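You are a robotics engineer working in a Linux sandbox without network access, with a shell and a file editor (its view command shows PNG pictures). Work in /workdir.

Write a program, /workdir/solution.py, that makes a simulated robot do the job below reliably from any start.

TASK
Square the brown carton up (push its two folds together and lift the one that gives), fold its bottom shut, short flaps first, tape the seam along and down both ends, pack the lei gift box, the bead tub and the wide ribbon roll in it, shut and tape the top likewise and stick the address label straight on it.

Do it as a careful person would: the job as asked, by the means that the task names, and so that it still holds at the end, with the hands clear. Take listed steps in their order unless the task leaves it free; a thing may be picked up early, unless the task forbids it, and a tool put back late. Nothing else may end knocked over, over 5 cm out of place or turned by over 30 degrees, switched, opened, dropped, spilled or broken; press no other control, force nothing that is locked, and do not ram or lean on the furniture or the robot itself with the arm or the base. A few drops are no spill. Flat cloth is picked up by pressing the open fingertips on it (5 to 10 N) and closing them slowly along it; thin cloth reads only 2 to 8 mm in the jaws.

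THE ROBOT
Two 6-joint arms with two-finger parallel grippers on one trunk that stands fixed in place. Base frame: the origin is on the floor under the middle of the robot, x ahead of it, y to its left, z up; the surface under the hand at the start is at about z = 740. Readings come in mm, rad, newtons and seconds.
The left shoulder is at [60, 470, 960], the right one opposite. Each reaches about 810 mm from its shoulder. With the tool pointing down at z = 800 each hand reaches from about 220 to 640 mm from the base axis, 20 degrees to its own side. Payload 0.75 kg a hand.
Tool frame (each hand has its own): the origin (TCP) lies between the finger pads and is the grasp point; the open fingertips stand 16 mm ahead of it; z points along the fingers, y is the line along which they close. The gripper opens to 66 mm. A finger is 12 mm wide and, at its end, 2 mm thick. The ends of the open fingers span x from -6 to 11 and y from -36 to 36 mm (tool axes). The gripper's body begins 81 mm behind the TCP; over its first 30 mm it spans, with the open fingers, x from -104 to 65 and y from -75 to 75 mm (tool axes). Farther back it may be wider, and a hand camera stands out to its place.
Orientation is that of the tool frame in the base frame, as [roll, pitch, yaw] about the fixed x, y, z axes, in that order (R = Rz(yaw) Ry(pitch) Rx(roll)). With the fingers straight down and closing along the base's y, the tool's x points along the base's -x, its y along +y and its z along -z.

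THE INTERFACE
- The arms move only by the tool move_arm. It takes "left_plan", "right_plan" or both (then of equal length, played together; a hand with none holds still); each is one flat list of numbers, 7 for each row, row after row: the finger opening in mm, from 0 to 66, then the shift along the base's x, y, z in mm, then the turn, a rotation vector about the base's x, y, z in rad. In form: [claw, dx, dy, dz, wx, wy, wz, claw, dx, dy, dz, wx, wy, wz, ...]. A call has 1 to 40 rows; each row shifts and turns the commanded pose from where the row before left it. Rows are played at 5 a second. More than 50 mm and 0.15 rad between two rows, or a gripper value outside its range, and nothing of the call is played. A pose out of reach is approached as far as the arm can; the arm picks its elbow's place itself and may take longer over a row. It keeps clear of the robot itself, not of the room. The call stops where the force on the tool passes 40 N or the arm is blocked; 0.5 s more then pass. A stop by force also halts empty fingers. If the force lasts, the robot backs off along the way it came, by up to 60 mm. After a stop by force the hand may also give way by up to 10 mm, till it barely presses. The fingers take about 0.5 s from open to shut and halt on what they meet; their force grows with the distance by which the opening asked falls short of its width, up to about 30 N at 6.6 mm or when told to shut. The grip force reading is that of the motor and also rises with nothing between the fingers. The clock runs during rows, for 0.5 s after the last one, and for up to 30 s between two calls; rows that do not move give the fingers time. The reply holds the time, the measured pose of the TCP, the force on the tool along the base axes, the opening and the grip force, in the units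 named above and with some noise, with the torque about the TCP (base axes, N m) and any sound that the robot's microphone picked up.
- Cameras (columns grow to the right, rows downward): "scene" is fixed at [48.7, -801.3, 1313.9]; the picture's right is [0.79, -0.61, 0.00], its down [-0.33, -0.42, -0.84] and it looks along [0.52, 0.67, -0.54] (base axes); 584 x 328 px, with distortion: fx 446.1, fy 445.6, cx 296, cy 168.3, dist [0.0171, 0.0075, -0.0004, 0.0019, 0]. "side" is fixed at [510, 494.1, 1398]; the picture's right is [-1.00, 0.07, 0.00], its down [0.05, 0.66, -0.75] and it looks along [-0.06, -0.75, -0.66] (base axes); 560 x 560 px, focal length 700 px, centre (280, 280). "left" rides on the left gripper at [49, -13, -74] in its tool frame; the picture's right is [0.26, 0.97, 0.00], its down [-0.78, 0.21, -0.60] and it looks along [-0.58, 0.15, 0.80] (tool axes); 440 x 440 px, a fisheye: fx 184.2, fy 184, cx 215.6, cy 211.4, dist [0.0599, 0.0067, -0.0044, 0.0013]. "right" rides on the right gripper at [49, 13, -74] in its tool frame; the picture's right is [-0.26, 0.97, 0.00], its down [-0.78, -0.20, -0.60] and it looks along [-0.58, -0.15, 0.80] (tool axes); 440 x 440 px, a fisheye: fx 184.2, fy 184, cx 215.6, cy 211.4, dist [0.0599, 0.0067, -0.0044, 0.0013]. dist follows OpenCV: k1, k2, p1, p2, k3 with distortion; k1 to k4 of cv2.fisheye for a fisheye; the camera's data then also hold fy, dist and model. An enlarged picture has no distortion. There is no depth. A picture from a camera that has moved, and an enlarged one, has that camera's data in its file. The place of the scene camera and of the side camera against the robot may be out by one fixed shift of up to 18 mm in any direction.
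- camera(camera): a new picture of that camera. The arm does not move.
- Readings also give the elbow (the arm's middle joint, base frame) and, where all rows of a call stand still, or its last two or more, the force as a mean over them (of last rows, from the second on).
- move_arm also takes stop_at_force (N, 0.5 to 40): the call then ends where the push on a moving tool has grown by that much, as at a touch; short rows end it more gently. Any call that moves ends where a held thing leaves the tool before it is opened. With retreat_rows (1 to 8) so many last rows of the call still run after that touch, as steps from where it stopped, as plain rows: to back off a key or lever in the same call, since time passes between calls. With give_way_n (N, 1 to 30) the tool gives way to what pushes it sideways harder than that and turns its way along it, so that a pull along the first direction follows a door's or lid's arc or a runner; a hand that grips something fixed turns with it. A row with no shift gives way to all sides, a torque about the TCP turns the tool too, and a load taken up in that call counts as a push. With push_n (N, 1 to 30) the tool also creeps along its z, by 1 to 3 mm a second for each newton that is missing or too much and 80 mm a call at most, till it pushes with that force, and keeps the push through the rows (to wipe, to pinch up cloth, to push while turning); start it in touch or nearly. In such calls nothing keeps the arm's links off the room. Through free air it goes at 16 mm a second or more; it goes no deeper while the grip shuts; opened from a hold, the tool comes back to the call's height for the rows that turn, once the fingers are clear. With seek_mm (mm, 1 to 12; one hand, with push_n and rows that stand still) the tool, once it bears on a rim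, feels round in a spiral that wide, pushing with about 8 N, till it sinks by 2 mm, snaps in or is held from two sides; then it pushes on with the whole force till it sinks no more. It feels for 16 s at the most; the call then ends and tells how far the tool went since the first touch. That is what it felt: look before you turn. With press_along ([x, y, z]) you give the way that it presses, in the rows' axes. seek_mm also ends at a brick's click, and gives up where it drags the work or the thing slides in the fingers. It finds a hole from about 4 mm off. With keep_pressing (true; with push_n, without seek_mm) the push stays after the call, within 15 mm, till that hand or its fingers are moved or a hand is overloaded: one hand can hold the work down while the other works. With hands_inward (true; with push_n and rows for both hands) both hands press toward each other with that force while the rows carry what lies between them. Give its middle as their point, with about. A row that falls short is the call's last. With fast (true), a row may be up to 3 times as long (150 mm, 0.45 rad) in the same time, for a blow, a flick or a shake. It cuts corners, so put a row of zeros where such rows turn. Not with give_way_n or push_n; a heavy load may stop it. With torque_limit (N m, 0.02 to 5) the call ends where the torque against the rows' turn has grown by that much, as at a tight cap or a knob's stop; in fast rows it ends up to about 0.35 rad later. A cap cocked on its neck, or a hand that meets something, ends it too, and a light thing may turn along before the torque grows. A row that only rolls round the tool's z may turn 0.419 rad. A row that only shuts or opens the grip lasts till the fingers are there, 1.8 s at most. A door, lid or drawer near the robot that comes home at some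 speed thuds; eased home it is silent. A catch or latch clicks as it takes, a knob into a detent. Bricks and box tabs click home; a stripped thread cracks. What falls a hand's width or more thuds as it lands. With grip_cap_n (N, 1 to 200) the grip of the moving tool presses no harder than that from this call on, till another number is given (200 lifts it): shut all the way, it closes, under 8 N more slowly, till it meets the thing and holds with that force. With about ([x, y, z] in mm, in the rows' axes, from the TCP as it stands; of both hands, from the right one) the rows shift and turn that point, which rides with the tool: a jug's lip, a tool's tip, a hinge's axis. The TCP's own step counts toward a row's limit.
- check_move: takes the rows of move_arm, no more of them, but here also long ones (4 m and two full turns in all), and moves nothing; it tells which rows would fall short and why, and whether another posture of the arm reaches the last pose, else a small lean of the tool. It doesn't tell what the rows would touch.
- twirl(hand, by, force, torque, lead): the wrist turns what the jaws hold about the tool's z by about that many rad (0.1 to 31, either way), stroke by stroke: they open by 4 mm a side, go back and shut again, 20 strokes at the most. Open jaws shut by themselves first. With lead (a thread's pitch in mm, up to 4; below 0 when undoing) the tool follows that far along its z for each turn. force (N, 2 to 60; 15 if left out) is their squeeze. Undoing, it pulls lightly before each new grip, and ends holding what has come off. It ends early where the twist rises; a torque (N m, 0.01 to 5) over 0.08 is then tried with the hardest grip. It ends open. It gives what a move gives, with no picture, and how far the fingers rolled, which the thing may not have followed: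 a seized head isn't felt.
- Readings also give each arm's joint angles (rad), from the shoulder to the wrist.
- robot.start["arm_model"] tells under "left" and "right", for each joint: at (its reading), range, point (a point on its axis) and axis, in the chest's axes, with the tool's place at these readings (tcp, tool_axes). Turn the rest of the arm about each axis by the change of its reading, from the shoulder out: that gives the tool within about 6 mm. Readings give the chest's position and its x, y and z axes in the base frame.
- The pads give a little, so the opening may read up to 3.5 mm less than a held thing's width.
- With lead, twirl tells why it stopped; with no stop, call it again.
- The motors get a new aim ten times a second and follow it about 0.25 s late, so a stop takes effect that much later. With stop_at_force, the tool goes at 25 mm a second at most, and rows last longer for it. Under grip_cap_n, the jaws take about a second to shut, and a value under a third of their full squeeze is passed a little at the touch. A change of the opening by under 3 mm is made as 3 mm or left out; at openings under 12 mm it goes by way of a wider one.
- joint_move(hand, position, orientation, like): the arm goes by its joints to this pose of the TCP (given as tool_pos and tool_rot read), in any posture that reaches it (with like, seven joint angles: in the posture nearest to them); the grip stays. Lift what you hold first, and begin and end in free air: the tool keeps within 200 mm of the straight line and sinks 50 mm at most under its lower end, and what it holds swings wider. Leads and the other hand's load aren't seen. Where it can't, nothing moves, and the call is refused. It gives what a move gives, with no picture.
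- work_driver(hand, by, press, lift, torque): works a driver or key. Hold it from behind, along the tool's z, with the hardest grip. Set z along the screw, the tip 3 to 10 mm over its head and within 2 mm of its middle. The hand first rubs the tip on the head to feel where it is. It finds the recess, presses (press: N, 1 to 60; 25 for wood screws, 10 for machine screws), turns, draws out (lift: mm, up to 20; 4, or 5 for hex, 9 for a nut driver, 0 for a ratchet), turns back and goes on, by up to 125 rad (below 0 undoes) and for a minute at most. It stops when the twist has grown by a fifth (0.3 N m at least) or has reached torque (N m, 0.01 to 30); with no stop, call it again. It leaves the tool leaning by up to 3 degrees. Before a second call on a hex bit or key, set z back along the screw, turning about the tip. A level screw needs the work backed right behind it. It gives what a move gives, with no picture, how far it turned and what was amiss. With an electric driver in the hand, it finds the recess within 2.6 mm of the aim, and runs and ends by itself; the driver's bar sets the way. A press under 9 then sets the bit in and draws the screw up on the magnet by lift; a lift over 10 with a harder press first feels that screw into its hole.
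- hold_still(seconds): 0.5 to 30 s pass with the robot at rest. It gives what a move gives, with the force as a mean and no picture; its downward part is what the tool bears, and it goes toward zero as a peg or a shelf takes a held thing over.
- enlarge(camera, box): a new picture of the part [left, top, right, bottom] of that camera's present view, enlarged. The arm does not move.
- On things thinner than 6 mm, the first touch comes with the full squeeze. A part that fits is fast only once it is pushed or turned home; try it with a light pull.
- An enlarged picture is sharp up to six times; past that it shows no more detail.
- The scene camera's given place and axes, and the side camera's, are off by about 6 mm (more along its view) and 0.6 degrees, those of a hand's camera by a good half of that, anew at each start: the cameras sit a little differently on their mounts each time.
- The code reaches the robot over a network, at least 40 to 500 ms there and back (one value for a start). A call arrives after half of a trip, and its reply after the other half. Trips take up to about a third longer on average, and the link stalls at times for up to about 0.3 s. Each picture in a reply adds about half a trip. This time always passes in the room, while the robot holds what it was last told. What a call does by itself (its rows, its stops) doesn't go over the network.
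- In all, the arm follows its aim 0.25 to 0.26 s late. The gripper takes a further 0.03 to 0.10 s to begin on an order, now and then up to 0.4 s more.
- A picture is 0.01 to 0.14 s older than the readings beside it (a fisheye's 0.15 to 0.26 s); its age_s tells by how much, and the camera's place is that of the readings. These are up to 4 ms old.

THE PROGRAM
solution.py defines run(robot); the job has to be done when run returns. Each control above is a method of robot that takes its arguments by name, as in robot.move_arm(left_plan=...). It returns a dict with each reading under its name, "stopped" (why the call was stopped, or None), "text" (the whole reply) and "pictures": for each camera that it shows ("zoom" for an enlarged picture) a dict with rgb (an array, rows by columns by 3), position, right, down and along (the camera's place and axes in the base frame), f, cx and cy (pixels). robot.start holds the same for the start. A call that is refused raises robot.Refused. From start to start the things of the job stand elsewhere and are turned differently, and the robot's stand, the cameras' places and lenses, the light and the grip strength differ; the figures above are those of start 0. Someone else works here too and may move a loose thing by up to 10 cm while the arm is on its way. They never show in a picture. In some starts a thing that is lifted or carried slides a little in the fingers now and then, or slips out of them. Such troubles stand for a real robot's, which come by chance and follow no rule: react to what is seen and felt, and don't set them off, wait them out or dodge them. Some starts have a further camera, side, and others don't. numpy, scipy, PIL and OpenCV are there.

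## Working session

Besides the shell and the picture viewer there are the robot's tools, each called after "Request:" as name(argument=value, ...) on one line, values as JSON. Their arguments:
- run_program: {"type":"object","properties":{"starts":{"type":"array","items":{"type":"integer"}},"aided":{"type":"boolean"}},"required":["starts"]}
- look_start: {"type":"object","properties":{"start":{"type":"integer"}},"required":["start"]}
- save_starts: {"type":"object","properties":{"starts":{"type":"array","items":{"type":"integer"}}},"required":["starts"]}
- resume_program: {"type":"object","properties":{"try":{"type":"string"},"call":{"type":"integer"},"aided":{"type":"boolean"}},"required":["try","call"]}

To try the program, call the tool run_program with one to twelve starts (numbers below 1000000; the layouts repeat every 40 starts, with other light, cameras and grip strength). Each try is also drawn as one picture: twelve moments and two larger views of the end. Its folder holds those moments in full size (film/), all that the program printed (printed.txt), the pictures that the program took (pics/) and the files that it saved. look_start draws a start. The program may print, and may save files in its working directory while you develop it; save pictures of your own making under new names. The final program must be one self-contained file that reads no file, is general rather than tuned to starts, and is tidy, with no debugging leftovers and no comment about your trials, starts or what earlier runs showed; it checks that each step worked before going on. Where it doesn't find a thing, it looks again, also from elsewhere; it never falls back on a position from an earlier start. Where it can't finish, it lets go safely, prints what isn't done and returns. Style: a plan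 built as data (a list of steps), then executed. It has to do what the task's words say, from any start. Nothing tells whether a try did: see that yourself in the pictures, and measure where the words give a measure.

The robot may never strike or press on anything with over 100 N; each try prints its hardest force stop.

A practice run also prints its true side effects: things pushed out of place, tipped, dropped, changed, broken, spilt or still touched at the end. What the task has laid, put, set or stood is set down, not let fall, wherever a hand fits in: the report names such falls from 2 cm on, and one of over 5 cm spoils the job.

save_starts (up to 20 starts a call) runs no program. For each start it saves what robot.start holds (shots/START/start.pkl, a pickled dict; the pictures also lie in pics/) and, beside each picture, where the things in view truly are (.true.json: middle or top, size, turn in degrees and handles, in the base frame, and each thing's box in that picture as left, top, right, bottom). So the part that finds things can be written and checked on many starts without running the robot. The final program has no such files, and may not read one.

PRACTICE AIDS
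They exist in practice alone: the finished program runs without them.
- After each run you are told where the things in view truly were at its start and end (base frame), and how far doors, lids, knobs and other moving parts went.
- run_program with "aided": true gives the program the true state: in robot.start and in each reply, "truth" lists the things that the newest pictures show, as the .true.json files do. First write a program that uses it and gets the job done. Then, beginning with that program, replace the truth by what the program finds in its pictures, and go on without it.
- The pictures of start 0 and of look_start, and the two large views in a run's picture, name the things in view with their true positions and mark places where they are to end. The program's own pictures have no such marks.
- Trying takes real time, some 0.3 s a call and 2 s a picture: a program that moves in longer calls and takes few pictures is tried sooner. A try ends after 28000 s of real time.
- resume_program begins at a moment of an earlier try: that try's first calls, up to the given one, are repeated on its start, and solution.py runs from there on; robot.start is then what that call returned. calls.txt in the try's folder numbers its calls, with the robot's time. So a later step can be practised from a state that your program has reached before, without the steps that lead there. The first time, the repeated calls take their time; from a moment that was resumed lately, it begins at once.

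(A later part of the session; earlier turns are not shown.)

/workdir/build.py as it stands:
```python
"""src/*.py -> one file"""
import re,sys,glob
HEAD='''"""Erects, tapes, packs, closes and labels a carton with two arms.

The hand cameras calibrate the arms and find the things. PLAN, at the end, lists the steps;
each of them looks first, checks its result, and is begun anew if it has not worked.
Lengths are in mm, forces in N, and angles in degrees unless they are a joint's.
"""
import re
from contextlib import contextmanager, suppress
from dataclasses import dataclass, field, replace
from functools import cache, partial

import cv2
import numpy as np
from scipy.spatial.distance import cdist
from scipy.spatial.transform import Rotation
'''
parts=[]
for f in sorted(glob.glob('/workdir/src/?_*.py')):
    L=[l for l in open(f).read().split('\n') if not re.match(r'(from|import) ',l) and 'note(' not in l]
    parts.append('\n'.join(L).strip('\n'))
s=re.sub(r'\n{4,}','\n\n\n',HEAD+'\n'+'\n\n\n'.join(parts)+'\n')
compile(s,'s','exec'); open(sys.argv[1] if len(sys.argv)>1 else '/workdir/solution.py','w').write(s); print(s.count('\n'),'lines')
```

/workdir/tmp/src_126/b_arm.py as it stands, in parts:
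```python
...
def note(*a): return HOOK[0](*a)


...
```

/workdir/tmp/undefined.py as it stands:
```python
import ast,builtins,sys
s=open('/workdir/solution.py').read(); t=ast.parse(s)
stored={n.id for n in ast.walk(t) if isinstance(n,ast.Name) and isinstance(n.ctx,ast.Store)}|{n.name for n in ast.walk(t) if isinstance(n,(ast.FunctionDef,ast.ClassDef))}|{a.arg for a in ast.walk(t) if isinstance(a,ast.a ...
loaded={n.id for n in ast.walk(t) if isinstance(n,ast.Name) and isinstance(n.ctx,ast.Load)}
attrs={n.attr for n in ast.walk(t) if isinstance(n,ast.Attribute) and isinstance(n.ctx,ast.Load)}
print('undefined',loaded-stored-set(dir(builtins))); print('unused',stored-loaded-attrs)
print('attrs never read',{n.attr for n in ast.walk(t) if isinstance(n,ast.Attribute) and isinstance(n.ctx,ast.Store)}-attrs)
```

```bash
cd /workdir && python3 build.py tmp/sol_128.py; awk 'length>120' tmp/sol_128.py; (timeout 280 env UNTIL=8 ./dry.sh 124_start53 > tmp/dry128.txt 2>&1 &) ; grep -n "def fit" -A42 src/e_eyes.py; sed -n 330,348p src/e_eyes.py; sed -n 146,168p src/f_job.py; sed -n 668,712p src/f_job.py
```

```text
2332 lines
214:    def fit(self, views, colour, model, steps, doubt=np.inf):
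215-        """The values with which model(*values) best covers a colour, and how well it does so (0 to 1)."""
216-        likes = [self.likeness(view, colour) for view in views]
217-
218-        def score(values):
219-            masks = silhouettes(views, *model(*values))
220-            cover = sum(cv2.mean(like, mask)[0] * cv2.countNonZero(mask) for like, mask in zip(likes, masks))
221-            return cover - 20 * np.sum((values / doubt) ** 2)
222-
223-        values, right, wrong = climb(score, steps), 0, 30
224-        for like, mask in zip(likes, silhouettes(views, *model(*values))):
225-            beside = cv2.dilate(mask, np.ones((15, 15))) > mask
226-            right += np.sum(like[mask > 0] > 0)
227-            wrong += np.sum(like[mask > 0] < 0) + np.sum(like[beside] > 0)
228-        note("fit", views, model(*values), right / (right + wrong))
229-        return values, right / (right + wrong)
230-
231-    # ------------------------------------------------------------ the things
232-
233-    def put(self, name, pose):
234-        self.poses[name] = pose
235-        self.room.things[name] = posed(pose, [*SHAPES[name].parts, *SHAPES[name].bulk])
236-
237-    def on_table(self, at):
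238-        """How far places lie inside the table's edge."""
239-        return self.poses["table"].inverse()(at)[..., 0]
240-
241-    def match(self, views, name, guess):
242-        """How well a thing fits near a guess, whether that is good enough, and its pose."""
243-        shape, hidden_by, fallen = SHAPES[name], [], guess.R[2, 2] < 0.5
244-        if fallen and name == "gun":
245-            shape, hidden_by = SHAPES["fallen gun"], self.room.carton.blocks()
246-
247-        def pose(x, y, yaw, rocked):
248-            return Frame(guess.p + (x, y, 0), rot_z(yaw) @ guess.R) @ placed(GUN_ROLL, GUN_ROLL, rot_z(rocked))
249-
250-        model = lambda *values: (posed(pose(*values), shape.parts), posed(pose(*values), shape.blanks) + hidden_by)
251-        steps = 1, 1, (fallen or len(shape.yaws) > 1) / 2, (name == "gun" and not stands(guess)) / 2
252-        values, quality = self.fit(views, shape.colour, model, steps)
253-        note("locate", name, pose(*values), quality)
254-        if fallen and self.on_table(pose(*values).p) < 0:
255-            quality = 0
256-        return quality - 0.05 * fallen, quality > shape.good, pose(*values)
        raise Trouble(f"the {name} is not to be seen")

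    def see_carton(self, views, old, rigid=False, alike=(), hidden_by=()):
        """The carton as some pictures show it, and how well it fits; other things may have its colour, or hide it."""
        lying = not stands(old.pose)

        def carton(x, y, yaw, angle, *flaps):
            new = replace(old, pose=Frame(old.pose.p + (x, y, 0), rot_z(yaw) @ old.pose.R),
                          upper=tuple(np.add(old.upper, flaps)))
            return new.opened(max(old.angle + angle, 2)) if lying else replace(new, angle=old.angle + angle)

        limp, loose = SHUT not in (old.upper, old.lower), old.upper != SHUT and not lying
        values, quality = self.fit(views, "brown", lambda *v: (carton(*v).blocks() + list(alike), hidden_by),
                                   [2, 2, 1, limp and not rigid] + [2 * (loose and not rigid)] * 4, [60] * 4 + [20] * 4)
        note("carton", carton(*values), quality)
        seen = carton(*values)
        return replace(seen, upper=SHUT) if min(seen.upper) > 76 else seen, quality

    def place_carton(self, views):
    def keep_free(self, carton, gap=12, overhang=None):
        overhang = overhang or (58 if stands(carton.pose) else 35)
        self.room.allow(min(self.clearances(carton) + (-gap, overhang)), "carton")

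    def approach(self, **aims):
        """Bring the hands up to the carton, and make sure that it is still there."""
        self.room.travel(**aims)
        self.arms.settle(*aims)
        right = self.arms["right"]
        tape = posed(right.pose @ self.gun_in_hand, SHAPES["gun"].bulk[:1]) if right.load else ()
        self.check_carton(self.eyes.snap(*aims), alike=tape)

    def check_carton(self, views, **others):
        seen, quality = self.eyes.see_carton(views, self.carton, True, **others)
        ends = [carton.wall(0)((-110, 110), 0, 0) for carton in (seen, self.carton)]
        if quality < 0.6 or length(ends[0] - ends[1]).max() > 22:
            raise Trouble("the carton is not where it was")

    def check_flaps(self, flaps, low, high=120):
        self.eyes.find_carton()
        if not all(low < self.carton.upper[i] < high for i in flaps):
            raise Trouble("a flap has not stayed folded")


        options = grid(item.pose.yaw + np.arange(0, 360, 15 if item.round else 180), tilts, offsets, (0, 180))
        self.room.choose(hand, path, options, abs(options[1]) / 200 + abs(options[2]) / 100, [], (name,), [1])
        return self.room.chosen

    def transfer(self, hand, name, goal, plan, height):
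        """Take an item and let it down from a height to a goal."""
        room, arms, arm, (heading, *hold) = self.room, self.arms, self.arms[hand], plan

        def set_down(pose, height):
            place = self.holding(item, pose.p, pose.yaw, *hold)[1]
            room.travel(**{hand: moved(place, height * UP, 0)})
            if height > 100:
                self.check_carton(self.eyes.look_at(self.carton.pose.p, 380, [OTHER[hand]]),
                                  hidden_by=[replace(item, pose=pose.shifted(height * UP))])
            arms.settle(hand)
            arms.move(**{hand: moved(place, 26 * UP, 0)}, speed=80)
            arms.settle(hand)
            arms.move(**{hand: moved(place, 0, 0)}, speed=30)
            note("see")
            if arm.has_lost_it() or length(arm.pose.p - place.pose.p) > 12:
                raise Trouble(f"the {name} has not come to its place")
            arm.empty()
            self.put_back = None
            self.eyes.put(name, pose)
            arms.move(**{hand: [place] * 4 + [moved(place, height * UP)]})

        item = room.things[name][0]
        room.travel(**{hand: self.holding(item, item.pose.p, heading, *hold)[0]})
        item = replace(item, pose=self.eyes.confirm(name, hand))
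        heading += 0 if item.round else wrap(item.pose.yaw - heading, 180)
        over, grasp = self.holding(item, item.pose.p, heading, *hold)
        arms.move(**{hand: moved(grasp, 30 * UP)}, speed=80)
        arms.settle(hand)
        arms.move(**{hand: grasp}, speed=50)
        if abs(arms.squeeze(hand, 8) - item.size[1]) > 6:
            arms.move(**{hand: [grasp] * 4 + [over]})
            raise Trouble(f"the {name} is not in the fingers")
        arm.cargo, arm.holds = wrapping(item, grasp.pose.inverse() @ item.pose) + (0, 0, 0, 6), item.size[1]
        self.taken, self.put_back = name, partial(set_down, Frame(item.pose.p, rot_z(heading)), 60)
        del room.things[name]
        arms.move(**{hand: moved(over, 0, 0)}, speed=80)
        set_down(goal, height)

    def packing_plan(self, name, item, carton):
```

```bash
cd /workdir && grep -n "def silhouettes" -A20 src/*.py; for i in $(seq 1 50); do pgrep -f dev/dry.py >/dev/null || break; sleep 4; done; cat tmp/dry128.txt | cut -c1-600
```

```text
src/e_eyes.py:76:def silhouettes(views, parts, blanks=()):
src/e_eyes.py-77-    """The pixels that some blocks cover in each view; a thin sheet shows only from its front."""
src/e_eyes.py-78-    faces = [(b, face, paint) for paint, blocks in ((1, parts), (0, blanks)) for b in blocks for face in outlines(b)]
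src/e_eyes.py-79-    corners, ends = np.concatenate([face for _, face, _ in faces]), np.cumsum([len(face) for _, face, _ in faces])
src/e_eyes.py-80-    for view in views:
src/e_eyes.py-81-        mask, pixels = np.zeros(view.rgb.shape[:2], np.uint8), np.int32(view.pixels(corners) * 16)
src/e_eyes.py-82-        for (block, face, paint), end in zip(faces, ends):
src/e_eyes.py-83-            if block.size[2] > 1 or (view.pose.p - block.pose.p) @ block.pose.R[:, 2] > 0:
src/e_eyes.py-84-                cv2.fillPoly(mask, [pixels[end - len(face):end]], paint, shift=4)
src/e_eyes.py-85-        yield mask
src/e_eyes.py-86-
src/e_eyes.py-87-
src/e_eyes.py-88-def climb(score, steps):
src/e_eyes.py-89-    """The values near zero with the best score, found by ever shorter steps."""
src/e_eyes.py-90-    best = np.zeros(len(steps))
src/e_eyes.py-91-    top, random = score(best), np.random.default_rng(0)
src/e_eyes.py-92-    for scale in (8, 4, 4, 2, 2, 1, 1, 0.5):
src/e_eyes.py-93-        ways = np.vstack([np.eye(len(steps)), unit(random.normal(size=(5, len(steps))))]) * steps * scale
src/e_eyes.py-94-        for step in np.stack([ways, -ways], 1).reshape(-1, len(steps)):
src/e_eyes.py-95-            while step.any() and (tried := score(best + step)) > top:
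src/e_eyes.py-96-                best, top = best + step, tried
#### 124_start53
[1] width 0; [2] spot bring (435,-260,-68,1) s0.0 1s; spot bring (405,-310,-110,1) s17.6 52s; inside (65,12,7); [3] spot bring (420,-225,-90,1) s3.3 1s; spot carry (370,-140,-62) s1.4 7s; [4] lag 0.0 0.0; lag 0.0 0.0; [5] spot bring (380,-160,-47,1) s1.7 19s; [6] lag 0.0; [7] width 0; cam (322,-85,169) (103,30,0,220); END t510 03:15; 
```

```bash
cd /workdir && python3 build.py && cmp solution.py tmp/sol_128.py && python3 tmp/undefined.py; rm -rf tmp/src_128; cp -r src tmp/src_128; grep -c "note(" solution.py; grep -n "open(\|pickle\|truth" solution.py
```

```text
2332 lines
undefined {'trouble'}
unused {'run', '__matmul__', '__getitem__', '__call__', '_', '__init__'}
attrs never read set()
0
```

Request:
run_program(starts=[130,135,103,104,105,106,107,108,109,110,111,112])

```text
start 130: the program ran to its end; ended at 2238 s after 870 calls; force stops 2, the hardest at 45 N; side effects: none; picture: runs/128_start130/film.png
truly, at the start (base frame, mm): brown carton middle [349.0, -134.0, 742.0], turned -63.0 degrees; lei gift box middle [300.0, 196.0, 763.0], turned 84.0 degrees; brown carton inside top [310.0, -154.0, 818.0], turned -63.0 degrees; bead tub middle [368.0, 143.0, 767.0], turned 82.0 degrees; wide ribbon roll middle [380.0, 224.0, 764.0], turned 72.0 degrees; address label middle [524.0, 61.0, 815.0], turned -104.0 degrees; order tray middle [340.0, 190.0, 746.0], turned 82.0 degrees; brown carton left bottom flap middle [258.0, -142.0, 748.0], turned to 0.0 degrees (shut 90.0, open 0.0); brown carton left wall middle [333.0, -103.0, 748.0], turned to 2.0 degrees (shut 90.0, open 0.0); brown carton front bottom flap middle [270.0, -175.0, 742.0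], turned to 0.0 degrees (shut 90.0, open 0.0); brown carton back bottom flap middle [340.0, -308.0, 751.0], turned to 0.0 degrees (shut 90.0, open 0.0); brown carton left top flap middle [408.0, -63.0, 748.0], turned to 0.0 degrees (shut 90.0, open 0.0); brown carton back wall middle [418.0, -267.0, 751.0], turned to 178.0 degrees (shut 90.0, open 0.0); label feeder middle [550.0, 54.0, 777.0], turned -104.0 degrees; brown carton front top flap middle [428.0, -93.0, 742.0], turned to 0.0 degrees (shut 90.0, open 0.0); brown carton right bottom flap middle [359.0, -337.0, 744.0], turned to -0.0 degrees (shut 90.0, open 0.0)
truly, at the end (base frame, mm): brown carton middle [412.0, -132.0, 792.0], turned -46.0 degrees; lei gift box middle [356.0, -187.0, 763.0], turned 45.0 degrees; brown carton inside top [356.0, -184.0, 748.0], turned -46.0 degrees; bead tub middle [334.0, -210.0, 804.0], turned -99.0 degrees; wide ribbon roll middle [382.0, -164.0, 802.0], turned -6.0 degrees; address label middle [385.0, -157.0, 845.0], turned -136.0 degrees; red tape gun middle [407.0, -614.0, 769.0], turned 1.0 degrees; brown carton right top flap middle [407.0, -239.0, 838.0], turned to 92.1 degrees (shut 90.0, open 0.0); order tray middle [340.0, 190.0, 746.0], turned 82.0 degrees; brown carton right wall middle [434.0, -267.0, 792.0], turned to 88.9 degrees (shut 90.0, open 0.0); brown carton back top flap middle [330.0, -213.0, 843.0], turned to 90.4 degrees (shut 90.0, open 0.0); brown carton back wall middle [302.0, -239.0, 792.0], turned to 91.1 degrees (shut 90.0, open 0.0); brown carton right bottom flap middle [407.0, -239.0, 745.0], turned to 89.7 degrees (shut 90.0, open 0.0); brown carton front top flap middle [384.0, -158.0, 843.0], turned to 90.4 degrees (shut 90.0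, open 0.0); brown carton back bottom flap middle [330.0, -213.0, 742.0], turned to 90.0 degrees (shut 90.0, open 0.0); brown carton left top flap middle [306.0, -132.0, 838.0], turned to 91.8 degrees (shut 90.0, open 0.0)
truly, parts that move: brown carton left bottom flap turns from 90 (shut) to 0 (open) degrees: 0 at the start, -7.7 to 158.1 on the way, 91.7 at the end; brown carton left wall turns from 90 (shut) to 0 (open) degrees: 2 at the start, 2 to 132.1 on the way, 88.9 at the end; brown carton front bottom flap turns from 90 (shut) to 0 (open) degrees: 0 at the start, -4.4 to 90.6 on the way, 90 at the end; brown carton back bottom flap turns from 90 (shut) to 0 (open) degrees: 0 at the start, -3.3 to 90.5 on the way, 90 at the end; brown carton left top flap turns from 90 (shut) to 0 (open) degrees: 0 at the start, -0.3 to 154.5 on the way, 91.8 at the end; brown carton back wall turns from 90 (shut) to 0 (open) degrees: 178 at the start, 47.9 to 178 on the way, 91.1 at the end; brown carton front top flap turns from 90 (shut) to 0 (open) degrees: 0 at the start, -88.3 to 90.5 on the way, 90.4 at the end; brown carton right bottom flap turns from 90 (shut) to 0 (open) degrees: -0 at the start, -2.1 to 154.8 on the way, 89.7 at the end
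At 476 s, trying to square the carton up: a move ended early: stopped in row 16 (left hand): the force on the tool passed its limit at 45 N (the readings are from after the stop); the commanded pose is now the measured one
At 508 s, trying to square the carton up: a move ended early: stopped in row 8 (right hand): the force on the tool passed its limit at 40 N (the readings are from after the stop); the commanded pose is now the measured one
Done after 2238 s.

start 135: the program ran to its end; ended at 2103 s after 1012 calls; force stops 0; side effects: none; picture: runs/128_start135/film.png
truly, at the start (base frame, mm): lei gift box middle [456.0, 150.0, 763.0], turned -86.0 degrees; brown carton inside top [462.0, -150.0, 818.0], turned -112.0 degrees; bead tub middle [380.0, 190.0, 767.0], turned -88.0 degrees; wide ribbon roll middle [382.0, 108.0, 764.0], turned -98.0 degrees; address label middle [589.0, 95.0, 815.0], turned -80.0 degrees; order tray middle [416.0, 149.0, 746.0], turned -88.0 degrees; label feeder middle [614.0, 100.0, 777.0], turned -80.0 degrees; brown carton back bottom flap middle [365.0, -273.0, 751.0], turned to 0.0 degrees (shut 90.0, open 0.0); brown carton right bottom flap middle [356.0, -307.0, 744.0], turned to -0.0 degrees (shut 90.0, open 0.0); brown carton back wall middle [448.0, -306.0, 751.0], turned to 178.0 degrees (shut 90.0, open 0.0); brown carton front bottom flap middle [421.0, -134.0, 742.0], turned to 0.0 degrees (shut 90.0, open 0.0); brown carton left bottom flap middle [437.0, -103.0, 748.0], turned to 0.0 degrees (shut 90.0, open 0.0); brown carton right wall middle [435.0, -339.0, 744.0], turned to 2.0 degrees (shut 90.0, open 0.0); brown carton left wall middle [516.0, -134.0, 748.0], turned to 2.0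 degrees (shut 90.0, open 0.0); brown carton back top flap middle [530.0, -339.0, 751.0], turned to 0.0 degrees (shut 90.0, open 0.0); brown carton right top flap middle [514.0, -370.0, 744.0], turned to -0.0 degrees (shut 90.0, open 0.0)
truly, at the end (base frame, mm): brown carton middle [442.0, -109.0, 792.0], turned -50.0 degrees; lei gift box middle [389.0, -164.0, 762.0], turned -139.0 degrees; brown carton inside top [383.0, -158.0, 748.0], turned -50.0 degrees; bead tub middle [367.0, -185.0, 804.0], turned 86.0 degrees; address label middle [407.0, -137.0, 845.0], turned -139.0 degrees; red tape gun middle [512.0, -503.0, 769.0], turned -25.0 degrees; brown carton right top flap middle [432.0, -218.0, 837.0], turned to 93.7 degrees (shut 90.0, open 0.0); order tray middle [416.0, 149.0, 746.0], turned -88.0 degrees; brown carton right wall middle [458.0, -246.0, 792.0], turned to 87.4 degrees (shut 90.0, open 0.0); brown carton back top flap middle [358.0, -188.0, 843.0], turned to 90.3 degrees (shut 90.0, open 0.0); brown carton back wall middle [329.0, -213.0, 792.0], turned to 92.6 degrees (shut 90.0, open 0.0); brown carton right bottom flap middle [432.0, -218.0, 746.0], turned to 90.3 degrees (shut 90.0, open 0.0); brown carton front top flap middle [413.0, -134.0, 843.0], turned to 90.3 degrees (shut 90.0, open 0.0); brown carton back bottom flap middle [358.0, -188.0, 742.0], turned to 90.0 degrees (shut 90.0, open 0.0); label feeder middle [614.0, 100.0, 777.0], turned -80.0 degrees; brown carton left top flap middle [339.0, -104.0, 839.0], turned to 90.8 degrees (shut 90.0, open 0.0)
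truly, parts that move: brown carton back bottom flap turns from 90 (shut) to 0 (open) degrees: 0 at the start, -12.3 to 90.4 on the way, 90 at the end; brown carton right bottom flap turns from 90 (shut) to 0 (open) degrees: -0 at the start, -0 to 158.2 on the way, 90.3 at the end; brown carton back wall turns from 90 (shut) to 0 (open) degrees: 178 at the start, 50.8 to 178 on the way, 92.6 at the end; brown carton front bottom flap turns from 90 (shut) to 0 (open) degrees: 0 at the start, -13.2 to 90.4 on the way, 90 at the end; brown carton left bottom flap turns from 90 (shut) to 0 (open) degrees: 0 at the start, 0 to 156 on the way, 89.7 at the end; brown carton right wall turns from 90 (shut) to 0 (open) degrees: 2 at the start, 2 to 129.2 on the way, 87.4 at the end; brown carton left wall turns from 90 (shut) to 0 (open) degrees: 2 at the start, 2 to 129.2 on the way, 87.4 at the end; brown carton back top flap turns from 90 (shut) to 0 (open) degrees: 0 at the start, -21.6 to 90.4 on the way, 90.3 at the end
At 501 s, trying to fold the bottom's short flaps: the carton is not where it was
At 532 s, trying to fold the bottom's short flaps: the carton is not where it was
At 1429 s, trying to pack the bead tub: the bead tub was not where it had been
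Done after 2103 s.

start 103: the program ran to its end; ended at 2106 s after 1052 calls; force stops 4, the hardest at 44 N; side effects: none; picture: runs/128_start103/film.png
truly, at the start (base frame, mm): brown carton middle [385.0, -146.0, 742.0], turned -84.0 degrees; lei gift box middle [386.0, 122.0, 763.0], turned -91.0 degrees; brown carton inside top [341.0, -150.0, 818.0], turned -84.0 degrees; bead tub middle [313.0, 167.0, 767.0], turned -93.0 degrees; wide ribbon roll middle [309.0, 85.0, 764.0], turned -103.0 degrees; address label middle [514.0, 70.0, 815.0], turned -77.0 degrees; order tray middle [346.0, 124.0, 746.0], turned -93.0 degrees; brown carton back bottom flap middle [312.0, -304.0, 751.0], turned to 0.0 degrees (shut 90.0, open 0.0); brown carton back wall middle [401.0, -295.0, 751.0], turned to 178.0 degrees (shut 90.0, open 0.0); label feeder middle [540.0, 76.0, 777.0], turned -77.0 degrees; brown carton front bottom flap middle [297.0, -155.0, 742.0], turned to 0.0 degrees (shut 90.0, open 0.0); brown carton left bottom flap middle [297.0, -119.0, 748.0], turned to 0.0 degrees (shut 90.0, open 0.0); brown carton left wall middle [382.0, -111.0, 748.0], turned to 2.0 degrees (shut 90.0, open 0.0); brown carton right bottom flap middle [320.0, -338.0, 744.0], turned to -0.0 degrees (shut 90.0, open 0.0); brown carton right wall middle [404.0, -330.0, 744.0], turned to 2.0 degrees (shut 90.0, open 0.0); brown carton back top flap middle [489.0, -286.0, 751.0], turned to 0.0 degrees (shut 90.0, open 0.0)
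truly, at the end (base frame, mm): lei gift box middle [355.0, -184.0, 762.0], turned -143.0 degrees; brown carton inside top [351.0, -178.0, 748.0], turned -54.0 degrees; bead tub middle [329.0, -201.0, 804.0], turned -116.0 degrees; wide ribbon roll middle [379.0, -163.0, 801.0], turned -123.0 degrees; address label middle [382.0, -158.0, 845.0], turned -143.0 degrees; red tape gun middle [435.0, -478.0, 769.0], turned 14.0 degrees; brown carton right top flap middle [395.0, -240.0, 838.0], turned to 91.0 degrees (shut 90.0, open 0.0); brown carton right wall middle [418.0, -271.0, 792.0], turned to 88.1 degrees (shut 90.0, open 0.0); brown carton back top flap middle [323.0, -205.0, 843.0], turned to 90.3 degrees (shut 90.0, open 0.0); order tray middle [346.0, 124.0, 746.0], turned -93.0 degrees; brown carton back wall middle [292.0, -228.0, 792.0], turned to 91.9 degrees (shut 90.0, open 0.0); brown carton right bottom flap middle [395.0, -240.0, 745.0], turned to 89.7 degrees (shut 90.0, open 0.0); brown carton front top flap middle [382.0, -156.0, 843.0], turned to 90.4 degrees (shut 90.0, open 0.0); brown carton back bottom flap middle [323.0, -205.0, 742.0], turned to 90.0 degrees (shut 90.0, open 0.0); label feeder middle [540.0, 76.0, 777.0], turned -77.0 degrees; brown carton left top flap middle [310.0, -120.0, 838.0], turned to 91.9 degrees (shut 90.0, open 0.0)
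truly, parts that move: brown carton back bottom flap turns from 90 (shut) to 0 (open) degrees: 0 at the start, -8.7 to 90.4 on the way, 90 at the end; brown carton back wall turns from 90 (shut) to 0 (open) degrees: 178 at the start, 50.9 to 178 on the way, 91.9 at the end; brown carton front bottom flap turns from 90 (shut) to 0 (open) degrees: 0 at the start, -6 to 90.4 on the way, 90 at the end; brown carton left bottom flap turns from 90 (shut) to 0 (open) degrees: 0 at the start, 0 to 150.4 on the way, 89.7 at the end; brown carton left wall turns from 90 (shut) to 0 (open) degrees: 2 at the start, 2 to 129.1 on the way, 88.1 at the end; brown carton right bottom flap turns from 90 (shut) to 0 (open) degrees: -0 at the start, -0 to 153.2 on the way, 89.7 at the end; brown carton right wall turns from 90 (shut) to 0 (open) degrees: 2 at the start, 2 to 129.1 on the way, 88.1 at the end; brown carton back top flap turns from 90 (shut) to 0 (open) degrees: 0 at the start, -21.9 to 90.4 on the way, 90.3 at the end
At 302 s, trying to square the carton up: a move ended early: stopped in row 12 (right hand): the force on the tool passed its limit at 40 N (the readings are from after the stop); the commanded pose is now the measured one
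At 349 s, trying to square the carton up: a move ended early: stopped in row 14 (right hand): the force on the tool passed its limit at 44 N (the readings are from after the stop); the commanded pose is now the measured one
At 395 s, trying to square the carton up: a move ended early: stopped in row 12 (right hand): the force on the tool passed its limit at 40 N (the readings are from after the stop); the commanded pose is now the measured one
At 442 s, trying to square the carton up: a move ended early: stopped in row 11 (right hand): the force on the tool passed its limit at 41 N (the readings are from after the stop); the commanded pose is now the measured one
At 1774 s, trying to tape the top: a move ended early: {'left': 'row 1 (row 1: the arm would meet the other arm; short by 34.0 mm and 0.07 rad)'}
Done after 2106 s.

start 104: the program ran to its end; ended at 1891 s after 894 calls; force stops 0; side effects: none; picture: runs/128_start104/film.png
truly, at the start (base frame, mm): brown carton middle [434.0, -109.0, 742.0], turned -92.0 degrees; lei gift box middle [321.0, 169.0, 763.0], turned 72.0 degrees; brown carton inside top [389.0, -108.0, 818.0], turned -92.0 degrees; bead tub middle [378.0, 104.0, 767.0], turned 70.0 degrees; wide ribbon roll middle [405.0, 182.0, 764.0], turned 60.0 degrees; address label middle [569.0, 97.0, 815.0], turned -70.0 degrees; order tray middle [359.0, 156.0, 746.0], turned 70.0 degrees; brown carton back bottom flap middle [341.0, -257.0, 751.0], turned to 0.0 degrees (shut 90.0, open 0.0); brown carton back wall middle [429.0, -259.0, 751.0], turned to 178.0 degrees (shut 90.0, open 0.0); brown carton front bottom flap middle [345.0, -107.0, 742.0], turned to 0.0 degrees (shut 90.0, open 0.0); brown carton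 right bottom flap middle [343.0, -292.0, 744.0], turned to -0.0 degrees (shut 90.0, open 0.0); brown carton left bottom flap middle [350.0, -72.0, 748.0], turned to 0.0 degrees (shut 90.0, open 0.0); brown carton right wall middle [428.0, -295.0, 744.0], turned to 2.0 degrees (shut 90.0, open 0.0); brown carton left wall middle [435.0, -74.0, 748.0], turned to 2.0 degrees (shut 90.0, open 0.0); brown carton back top flap middle [518.0, -262.0, 751.0], turned to 0.0 degrees (shut 90.0, open 0.0); brown carton right top flap middle [513.0, -297.0, 744.0], turned to -0.0 degrees (shut 90.0, open 0.0)
truly, at the end (base frame, mm): brown carton middle [412.0, -133.0, 792.0], turned -54.0 degrees; lei gift box middle [352.0, -184.0, 762.0], turned 39.0 degrees; brown carton inside top [350.0, -178.0, 748.0], turned -54.0 degrees; bead tub middle [330.0, -201.0, 804.0], turned -102.0 degrees; wide ribbon roll middle [377.0, -163.0, 801.0], turned 38.0 degrees; address label middle [383.0, -160.0, 845.0], turned -143.0 degrees; red tape gun middle [464.0, -509.0, 769.0], turned -16.0 degrees; brown carton right top flap middle [394.0, -241.0, 838.0], turned to 91.6 degrees (shut 90.0, open 0.0); brown carton right wall middle [418.0, -271.0, 792.0], turned to 87.4 degrees (shut 90.0, open 0.0); order tray middle [359.0, 156.0, 746.0], turned 70.0 degrees; brown carton back top flap middle [323.0, -206.0, 843.0], turned to 90.2 degrees (shut 90.0, open 0.0); brown carton back wall middle [292.0, -228.0, 792.0], turned to 92.6 degrees (shut 90.0, open 0.0); brown carton front top flap middle [382.0, -155.0, 843.0], turned to 90.3 degrees (shut 90.0, open 0.0); brown carton back bottom flap middle [323.0, -206.0, 742.0], turned to 90.0 degrees (shut 90.0, open 0.0); label feeder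 middle [594.0, 106.0, 777.0], turned -70.0 degrees; brown carton left top flap middle [310.0, -120.0, 839.0], turned to 90.4 degrees (shut 90.0, open 0.0)
truly, parts that move: brown carton back bottom flap turns from 90 (shut) to 0 (open) degrees: 0 at the start, -10.4 to 90.4 on the way, 90 at the end; brown carton back wall turns from 90 (shut) to 0 (open) degrees: 178 at the start, 54.4 to 178 on the way, 92.6 at the end; brown carton front bottom flap turns from 90 (shut) to 0 (open) degrees: 0 at the start, -6.4 to 90.4 on the way, 90 at the end; brown carton right bottom flap turns from 90 (shut) to 0 (open) degrees: -0 at the start, -0 to 153.2 on the way, 89.7 at the end; brown carton left bottom flap turns from 90 (shut) to 0 (open) degrees: 0 at the start, 0 to 153.9 on the way, 89.7 at the end; brown carton right wall turns from 90 (shut) to 0 (open) degrees: 2 at the start, 2 to 125.6 on the way, 87.4 at the end; brown carton left wall turns from 90 (shut) to 0 (open) degrees: 2 at the start, 2 to 125.6 on the way, 87.4 at the end; brown carton back top flap turns from 90 (shut) to 0 (open) degrees: 0 at the start, -22 to 90.3 on the way, 90.2 at the end
At 1114 s, trying to pack the lei gift box: the gift box is not in the fingers
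At 1168 s, trying to pack the lei gift box: the gift box was not where it had been
Done after 1891 s.

start 105: the program ran to its end; ended at 2205 s after 1012 calls; force stops 0; side effects: none; picture: runs/128_start105/film.png
truly, at the start (base frame, mm): brown carton middle [460.0, -145.0, 742.0], turned -130.0 degrees; lei gift box middle [410.0, 142.0, 763.0], turned -77.0 degrees; brown carton inside top [425.0, -117.0, 818.0], turned -130.0 degrees; bead tub middle [329.0, 169.0, 767.0], turned -79.0 degrees; wide ribbon roll middle [344.0, 89.0, 764.0], turned -89.0 degrees; address label middle [546.0, 100.0, 815.0], turned -88.0 degrees; brown carton back bottom flap middle [296.0, -204.0, 751.0], turned to 0.0 degrees (shut 90.0, open 0.0); brown carton front bottom flap middle [391.0, -88.0, 742.0], turned to 0.0 degrees (shut 90.0, open 0.0); brown carton left bottom flap middle [417.0, -64.0, 748.0], turned to 0.0 degrees (shut 90.0, open 0.0); brown carton right bottom flap middle [276.0, -234.0, 744.0], turned to -0.0 degrees (shut 90.0, open 0.0); brown carton back wall middle [364.0, -261.0, 751.0], turned to 178.0 degrees (shut 90.0, open 0.0); brown carton left wall middle [482.0, -118.0, 748.0], turned to 2.0 degrees (shut 90.0, open 0.0); brown carton right wall middle [342.0, -288.0, 744.0], turned to 2.0 degrees (shut 90.0, open 0.0); order tray middle [371.0, 135.0, 746.0], turned -79.0 degrees; brown carton back top flap middle [433.0, -317.0, 751.0], turned to 0.0 degrees (shut 90.0, open 0.0); brown carton front top flap middle [528.0, -202.0, 742.0], turned to 0.0 degrees (shut 90.0, open 0.0)
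truly, at the end (base frame, mm): brown carton middle [417.0, -133.0, 792.0], turned -54.0 degrees; lei gift box middle [358.0, -183.0, 762.0], turned -142.0 degrees; brown carton inside top [355.0, -179.0, 748.0], turned -54.0 degrees; bead tub middle [335.0, -200.0, 804.0], turned -102.0 degrees; wide ribbon roll middle [383.0, -164.0, 801.0], turned -94.0 degrees; address label middle [379.0, -154.0, 845.0], turned -143.0 degrees; red tape gun middle [434.0, -544.0, 769.0], turned 10.0 degrees; brown carton right top flap middle [399.0, -241.0, 838.0], turned to 92.2 degrees (shut 90.0, open 0.0); brown carton right wall middle [423.0, -271.0, 792.0], turned to 87.9 degrees (shut 90.0, open 0.0); brown carton back top flap middle [327.0, -206.0, 843.0], turned to 90.4 degrees (shut 90.0, open 0.0); order tray middle [371.0, 135.0, 746.0], turned -79.0 degrees; brown carton back wall middle [296.0, -229.0, 792.0], turned to 92.1 degrees (shut 90.0, open 0.0); brown carton right bottom flap middle [399.0, -241.0, 745.0], turned to 89.7 degrees (shut 90.0, open 0.0); brown carton front top flap middle [386.0, -156.0, 843.0], turned to 90.3 degrees (shut 90.0, open 0.0); brown carton back bottom flap middle [327.0, -206.0, 742.0], turned to 90.0 degrees (shut 90.0, open 0.0); label feeder middle [572.0, 101.0, 777.0], turned -88.0 degrees
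truly, parts that move: brown carton back bottom flap turns from 90 (shut) to 0 (open) degrees: 0 at the start, -10.9 to 90.4 on the way, 90 at the end; brown carton front bottom flap turns from 90 (shut) to 0 (open) degrees: 0 at the start, -5.6 to 90.4 on the way, 90 at the end; brown carton left bottom flap turns from 90 (shut) to 0 (open) degrees: 0 at the start, -0.7 to 153.3 on the way, 89.7 at the end; brown carton right bottom flap turns from 90 (shut) to 0 (open) degrees: -0 at the start, -0 to 154.9 on the way, 89.7 at the end; brown carton back wall turns from 90 (shut) to 0 (open) degrees: 178 at the start, 50.5 to 178 on the way, 92.1 at the end; brown carton left wall turns from 90 (shut) to 0 (open) degrees: 2 at the start, 2 to 129.5 on the way, 87.9 at the end; brown carton right wall turns from 90 (shut) to 0 (open) degrees: 2 at the start, 2 to 129.5 on the way, 87.9 at the end; brown carton back top flap turns from 90 (shut) to 0 (open) degrees: 0 at the start, -21.4 to 90.4 on the way, 90.4 at the end
At 1221 s, trying to pack the ribbon roll: the ribbon roll was not where it had been
At 1858 s, trying to tape the top: a move ended early: {'left': 'row 1 (row 1: the arm would meet the other arm; short by 38.0 mm and 0.052 rad)'}
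Done after 2205 s.

start 106: the program ran to its end; ended at 2070 s after 933 calls; force stops 0; side effects: none; picture: runs/128_start106/film.png
truly, at the start (base frame, mm): brown carton middle [388.0, -34.0, 742.0], turned -79.0 degrees; lei gift box middle [412.0, 300.0, 763.0], turned -75.0 degrees; brown carton inside top [344.0, -42.0, 818.0], turned -79.0 degrees; bead tub middle [330.0, 324.0, 767.0], turned -78.0 degrees; wide ribbon roll middle [347.0, 244.0, 764.0], turned -87.0 degrees; address label middle [552.0, 188.0, 815.0], turned -97.0 degrees; brown carton left bottom flap middle [298.0, -15.0, 748.0], turned to 0.0 degrees (shut 90.0, open 0.0); brown carton front bottom flap middle [300.0, -50.0, 742.0], turned to 0.0 degrees (shut 90.0, open 0.0); brown carton left wall middle [381.0, 1.0, 748.0], turned to 2.0 degrees (shut 90.0, open 0.0); brown carton back bottom flap middle [328.0, -198.0, 751.0], turned to 0.0 degrees (shut 90.0, open 0.0); brown carton left top flap middle [465.0, 16.0, 748.0], turned to 0.0 degrees (shut 90.0, open 0.0); brown carton front top flap middle [475.0, -18.0, 742.0], turned to 0.0 degrees (shut 90.0, open 0.0); brown carton back wall middle [415.0, -181.0, 751.0], turned to 178.0 degrees (shut 90.0, open 0.0); brown carton right bottom flap middle [338.0, -231.0, 744.0], turned to -0.0 degrees (shut 90.0, open 0.0); order tray middle [373.0, 291.0, 746.0], turned -77.0 degrees; brown carton right wall middle [421.0, -216.0, 744.0], turned to 2.0 degrees (shut 90.0, open 0.0)
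truly, at the end (base frame, mm): brown carton middle [398.0, -115.0, 792.0], turned -43.0 degrees; lei gift box middle [348.0, -170.0, 762.0], turned -134.0 degrees; brown carton inside top [345.0, -171.0, 748.0], turned -43.0 degrees; bead tub middle [325.0, -195.0, 804.0], turned 58.0 degrees; wide ribbon roll middle [369.0, -148.0, 801.0], turned -158.0 degrees; address label middle [368.0, -143.0, 845.0], turned -134.0 degrees; order tray middle [373.0, 291.0, 746.0], turned -78.0 degrees; red tape gun middle [469.0, -418.0, 769.0], turned 10.0 degrees; brown carton right top flap middle [399.0, -223.0, 838.0], turned to 92.2 degrees (shut 90.0, open 0.0); brown carton right wall middle [428.0, -249.0, 792.0], turned to 88.6 degrees (shut 90.0, open 0.0); brown carton back top flap middle [321.0, -201.0, 843.0], turned to 90.3 degrees (shut 90.0, open 0.0); brown carton back wall middle [295.0, -229.0, 792.0], turned to 91.4 degrees (shut 90.0, open 0.0); label feeder middle [578.0, 184.0, 777.0], turned -97.0 degrees; brown carton right bottom flap middle [399.0, -223.0, 745.0], turned to 89.7 degrees (shut 90.0, open 0.0); brown carton front top flap middle [372.0, -143.0, 843.0], turned to 90.5 degrees (shut 90.0, open 0.0); brown carton back bottom flap middle [321.0, -201.0, 742.0], turned to 90.0 degrees (shut 90.0, open 0.0)
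truly, parts that move: brown carton left bottom flap turns from 90 (shut) to 0 (open) degrees: 0 at the start, 0 to 155 on the way, 90 at the end; brown carton front bottom flap turns from 90 (shut) to 0 (open) degrees: 0 at the start, -4.6 to 90.5 on the way, 90 at the end; brown carton left wall turns from 90 (shut) to 0 (open) degrees: 2 at the start, 2 to 129 on the way, 88.6 at the end; brown carton back bottom flap turns from 90 (shut) to 0 (open) degrees: 0 at the start, -10.5 to 90.4 on the way, 90 at the end; brown carton left top flap turns from 90 (shut) to 0 (open) degrees: 0 at the start, 0 to 154.2 on the way, 94.1 at the end; brown carton front top flap turns from 90 (shut) to 0 (open) degrees: 0 at the start, -88.9 to 90.5 on the way, 90.5 at the end; brown carton back wall turns from 90 (shut) to 0 (open) degrees: 178 at the start, 51 to 178 on the way, 91.4 at the end; brown carton right bottom flap turns from 90 (shut) to 0 (open) degrees: -0 at the start, -0 to 154.1 on the way, 89.7 at the end
At 735 s, trying to tape the bottom: the gun is not in the hand
At 1227 s, trying to pack the lei gift box: the gift box was not where it had been
At 1703 s, trying to tape the top: a move ended early: stopped in row 16 (right hand): the held thing left the tool; the commanded pose is now the measured one
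Done after 2070 s.

start 107: the program ran to its end; ended at 2023 s after 981 calls; force stops 0; side effects: none; picture: runs/128_start107/film.png
truly, at the start (base frame, mm): brown carton middle [371.0, -57.0, 742.0], turned -95.0 degrees; lei gift box middle [322.0, 218.0, 763.0], turned 171.0 degrees; brown carton inside top [326.0, -54.0, 818.0], turned -95.0 degrees; bead tub middle [378.0, 284.0, 767.0], turned 169.0 degrees; wide ribbon roll middle [297.0, 299.0, 764.0], turned 159.0 degrees; address label middle [531.0, 171.0, 815.0], turned -62.0 degrees; brown carton left wall middle [374.0, -22.0, 748.0], turned to 2.0 degrees (shut 90.0, open 0.0); brown carton left bottom flap middle [289.0, -16.0, 748.0], turned to 0.0 degrees (shut 90.0, open 0.0); brown carton front bottom flap middle [282.0, -50.0, 742.0], turned to 0.0 degrees (shut 90.0, open 0.0); brown carton left top flap middle [458.0, -29.0, 748.0], turned to 0.0 degrees (shut 90.0, open 0.0); brown carton front top flap middle [459.0, -65.0, 742.0], turned to 0.0 degrees (shut 90.0, open 0.0); label feeder middle [553.0, 183.0, 777.0], turned -62.0 degrees; order tray middle [330.0, 257.0, 746.0], turned 169.0 degrees; brown carton back wall middle [359.0, -207.0, 751.0], turned to 178.0 degrees (shut 90.0, open 0.0); brown carton back bottom flap middle [270.0, -200.0, 751.0], turned to 0.0 degrees (shut 90.0, open 0.0); brown carton back top flap middle [447.0, -214.0, 751.0], turned to 0.0 degrees (shut 90.0, open 0.0)
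truly, at the end (base frame, mm): brown carton middle [411.0, -134.0, 792.0], turned -53.0 degrees; lei gift box middle [351.0, -183.0, 762.0], turned -142.0 degrees; brown carton inside top [350.0, -180.0, 748.0], turned -53.0 degrees; bead tub middle [331.0, -200.0, 804.0], turned 11.0 degrees; wide ribbon roll middle [375.0, -164.0, 801.0], turned 32.0 degrees; address label middle [378.0, -161.0, 845.0], turned -144.0 degrees; red tape gun middle [380.0, -405.0, 769.0], turned 3.0 degrees; order tray middle [330.0, 257.0, 746.0], turned 169.0 degrees; brown carton right top flap middle [395.0, -241.0, 838.0], turned to 91.4 degrees (shut 90.0, open 0.0); brown carton right wall middle [418.0, -271.0, 792.0], turned to 88.4 degrees (shut 90.0, open 0.0); brown carton back top flap middle [322.0, -207.0, 843.0], turned to 90.3 degrees (shut 90.0, open 0.0); brown carton back wall middle [291.0, -230.0, 792.0], turned to 91.6 degrees (shut 90.0, open 0.0); label feeder middle [553.0, 183.0, 777.0], turned -62.0 degrees; brown carton right bottom flap middle [395.0, -241.0, 745.0], turned to 89.7 degrees (shut 90.0, open 0.0); brown carton front top flap middle [381.0, -157.0, 843.0], turned to 90.4 degrees (shut 90.0, open 0.0); brown carton back bottom flap middle [322.0, -207.0, 742.0], turned to 90.0 degrees (shut 90.0, open 0.0)
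truly, parts that move: brown carton left wall turns from 90 (shut) to 0 (open) degrees: 2 at the start, 2 to 129.1 on the way, 88.4 at the end; brown carton left bottom flap turns from 90 (shut) to 0 (open) degrees: 0 at the start, 0 to 155 on the way, 89.7 at the end; brown carton front bottom flap turns from 90 (shut) to 0 (open) degrees: 0 at the start, -5.6 to 90.5 on the way, 90 at the end; brown carton left top flap turns from 90 (shut) to 0 (open) degrees: 0 at the start, 0 to 155.7 on the way, 92.6 at the end; brown carton front top flap turns from 90 (shut) to 0 (open) degrees: 0 at the start, -88.7 to 90.4 on the way, 90.4 at the end; brown carton back wall turns from 90 (shut) to 0 (open) degrees: 178 at the start, 50.9 to 178 on the way, 91.6 at the end; brown carton back bottom flap turns from 90 (shut) to 0 (open) degrees: 0 at the start, -10.9 to 90.4 on the way, 90 at the end; brown carton back top flap turns from 90 (shut) to 0 (open) degrees: 0 at the start, -21.2 to 90.4 on the way, 90.3 at the end
At 1241 s, trying to pack the bead tub: the bead tub is not in the fingers
At 1297 s, trying to pack the bead tub: the bead tub was not where it had been
At 1698 s, trying to tape the top: a move ended early: stopped in row 2 (left hand): the arm was blocked (hand on something outside); the commanded pose is now the measured one
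Done after 2023 s.

start 108: the program ran to its end; ended at 2008 s after 884 calls; force stops 2, the hardest at 40 N; side effects: none; picture: runs/128_start108/film.png
truly, at the start (base frame, mm): lei gift box middle [360.0, 144.0, 763.0], turned 10.0 degrees; brown carton inside top [366.0, -124.0, 818.0], turned -89.0 degrees; bead tub middle [328.0, 64.0, 767.0], turned 7.0 degrees; wide ribbon roll middle [409.0, 75.0, 764.0], turned -2.0 degrees; address label middle [547.0, 128.0, 815.0], turned -59.0 degrees; brown carton left bottom flap middle [325.0, -90.0, 748.0], turned to 0.0 degrees (shut 90.0, open 0.0); brown carton front bottom flap middle [322.0, -125.0, 742.0], turned to 0.0 degrees (shut 90.0, open 0.0); brown carton left wall middle [410.0, -88.0, 748.0], turned to 2.0 degrees (shut 90.0, open 0.0); brown carton back bottom flap middle [324.0, -275.0, 751.0], turned to 0.0 degrees (shut 90.0, open 0.0); brown carton back wall middle [413.0, -273.0, 751.0], turned to 178.0 degrees (shut 90.0, open 0.0); order tray middle [365.0, 104.0, 746.0], turned 8.0 degrees; brown carton left top flap middle [495.0, -87.0, 748.0], turned to 0.0 degrees (shut 90.0, open 0.0); brown carton right bottom flap middle [329.0, -310.0, 744.0], turned to -0.0 degrees (shut 90.0, open 0.0); brown carton front top flap middle [499.0, -122.0, 742.0], turned to 0.0 degrees (shut 90.0, open 0.0); brown carton right wall middle [414.0, -309.0, 744.0], turned to 2.0 degrees (shut 90.0, open 0.0); brown carton back top flap middle [502.0, -272.0, 751.0], turned to 0.0 degrees (shut 90.0, open 0.0)
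truly, at the end (base frame, mm): lei gift box middle [346.0, -183.0, 762.0], turned 39.0 degrees; brown carton inside top [340.0, -180.0, 748.0], turned -52.0 degrees; bead tub middle [321.0, -203.0, 804.0], turned -147.0 degrees; wide ribbon roll middle [370.0, -165.0, 801.0], turned -98.0 degrees; address label middle [367.0, -163.0, 845.0], turned -143.0 degrees; red tape gun middle [456.0, -502.0, 769.0], turned -1.0 degrees; brown carton right top flap middle [386.0, -240.0, 839.0], turned to 91.0 degrees (shut 90.0, open 0.0); brown carton right wall middle [411.0, -270.0, 792.0], turned to 88.2 degrees (shut 90.0, open 0.0); brown carton back top flap middle [313.0, -207.0, 843.0], turned to 90.2 degrees (shut 90.0, open 0.0); brown carton back wall middle [283.0, -231.0, 792.0], turned to 91.8 degrees (shut 90.0, open 0.0); order tray middle [365.0, 104.0, 746.0], turned 7.0 degrees; brown carton right bottom flap middle [386.0, -240.0, 745.0], turned to 89.7 degrees (shut 90.0, open 0.0); label feeder middle [569.0, 142.0, 777.0], turned -59.0 degrees; brown carton front top flap middle [371.0, -156.0, 843.0], turned to 90.4 degrees (shut 90.0, open 0.0); brown carton back bottom flap middle [313.0, -207.0, 742.0], turned to 90.0 degrees (shut 90.0, open 0.0); brown carton left top flap middle [297.0, -123.0, 838.0], turned to 92.2 degrees (shut 90.0, open 0.0)
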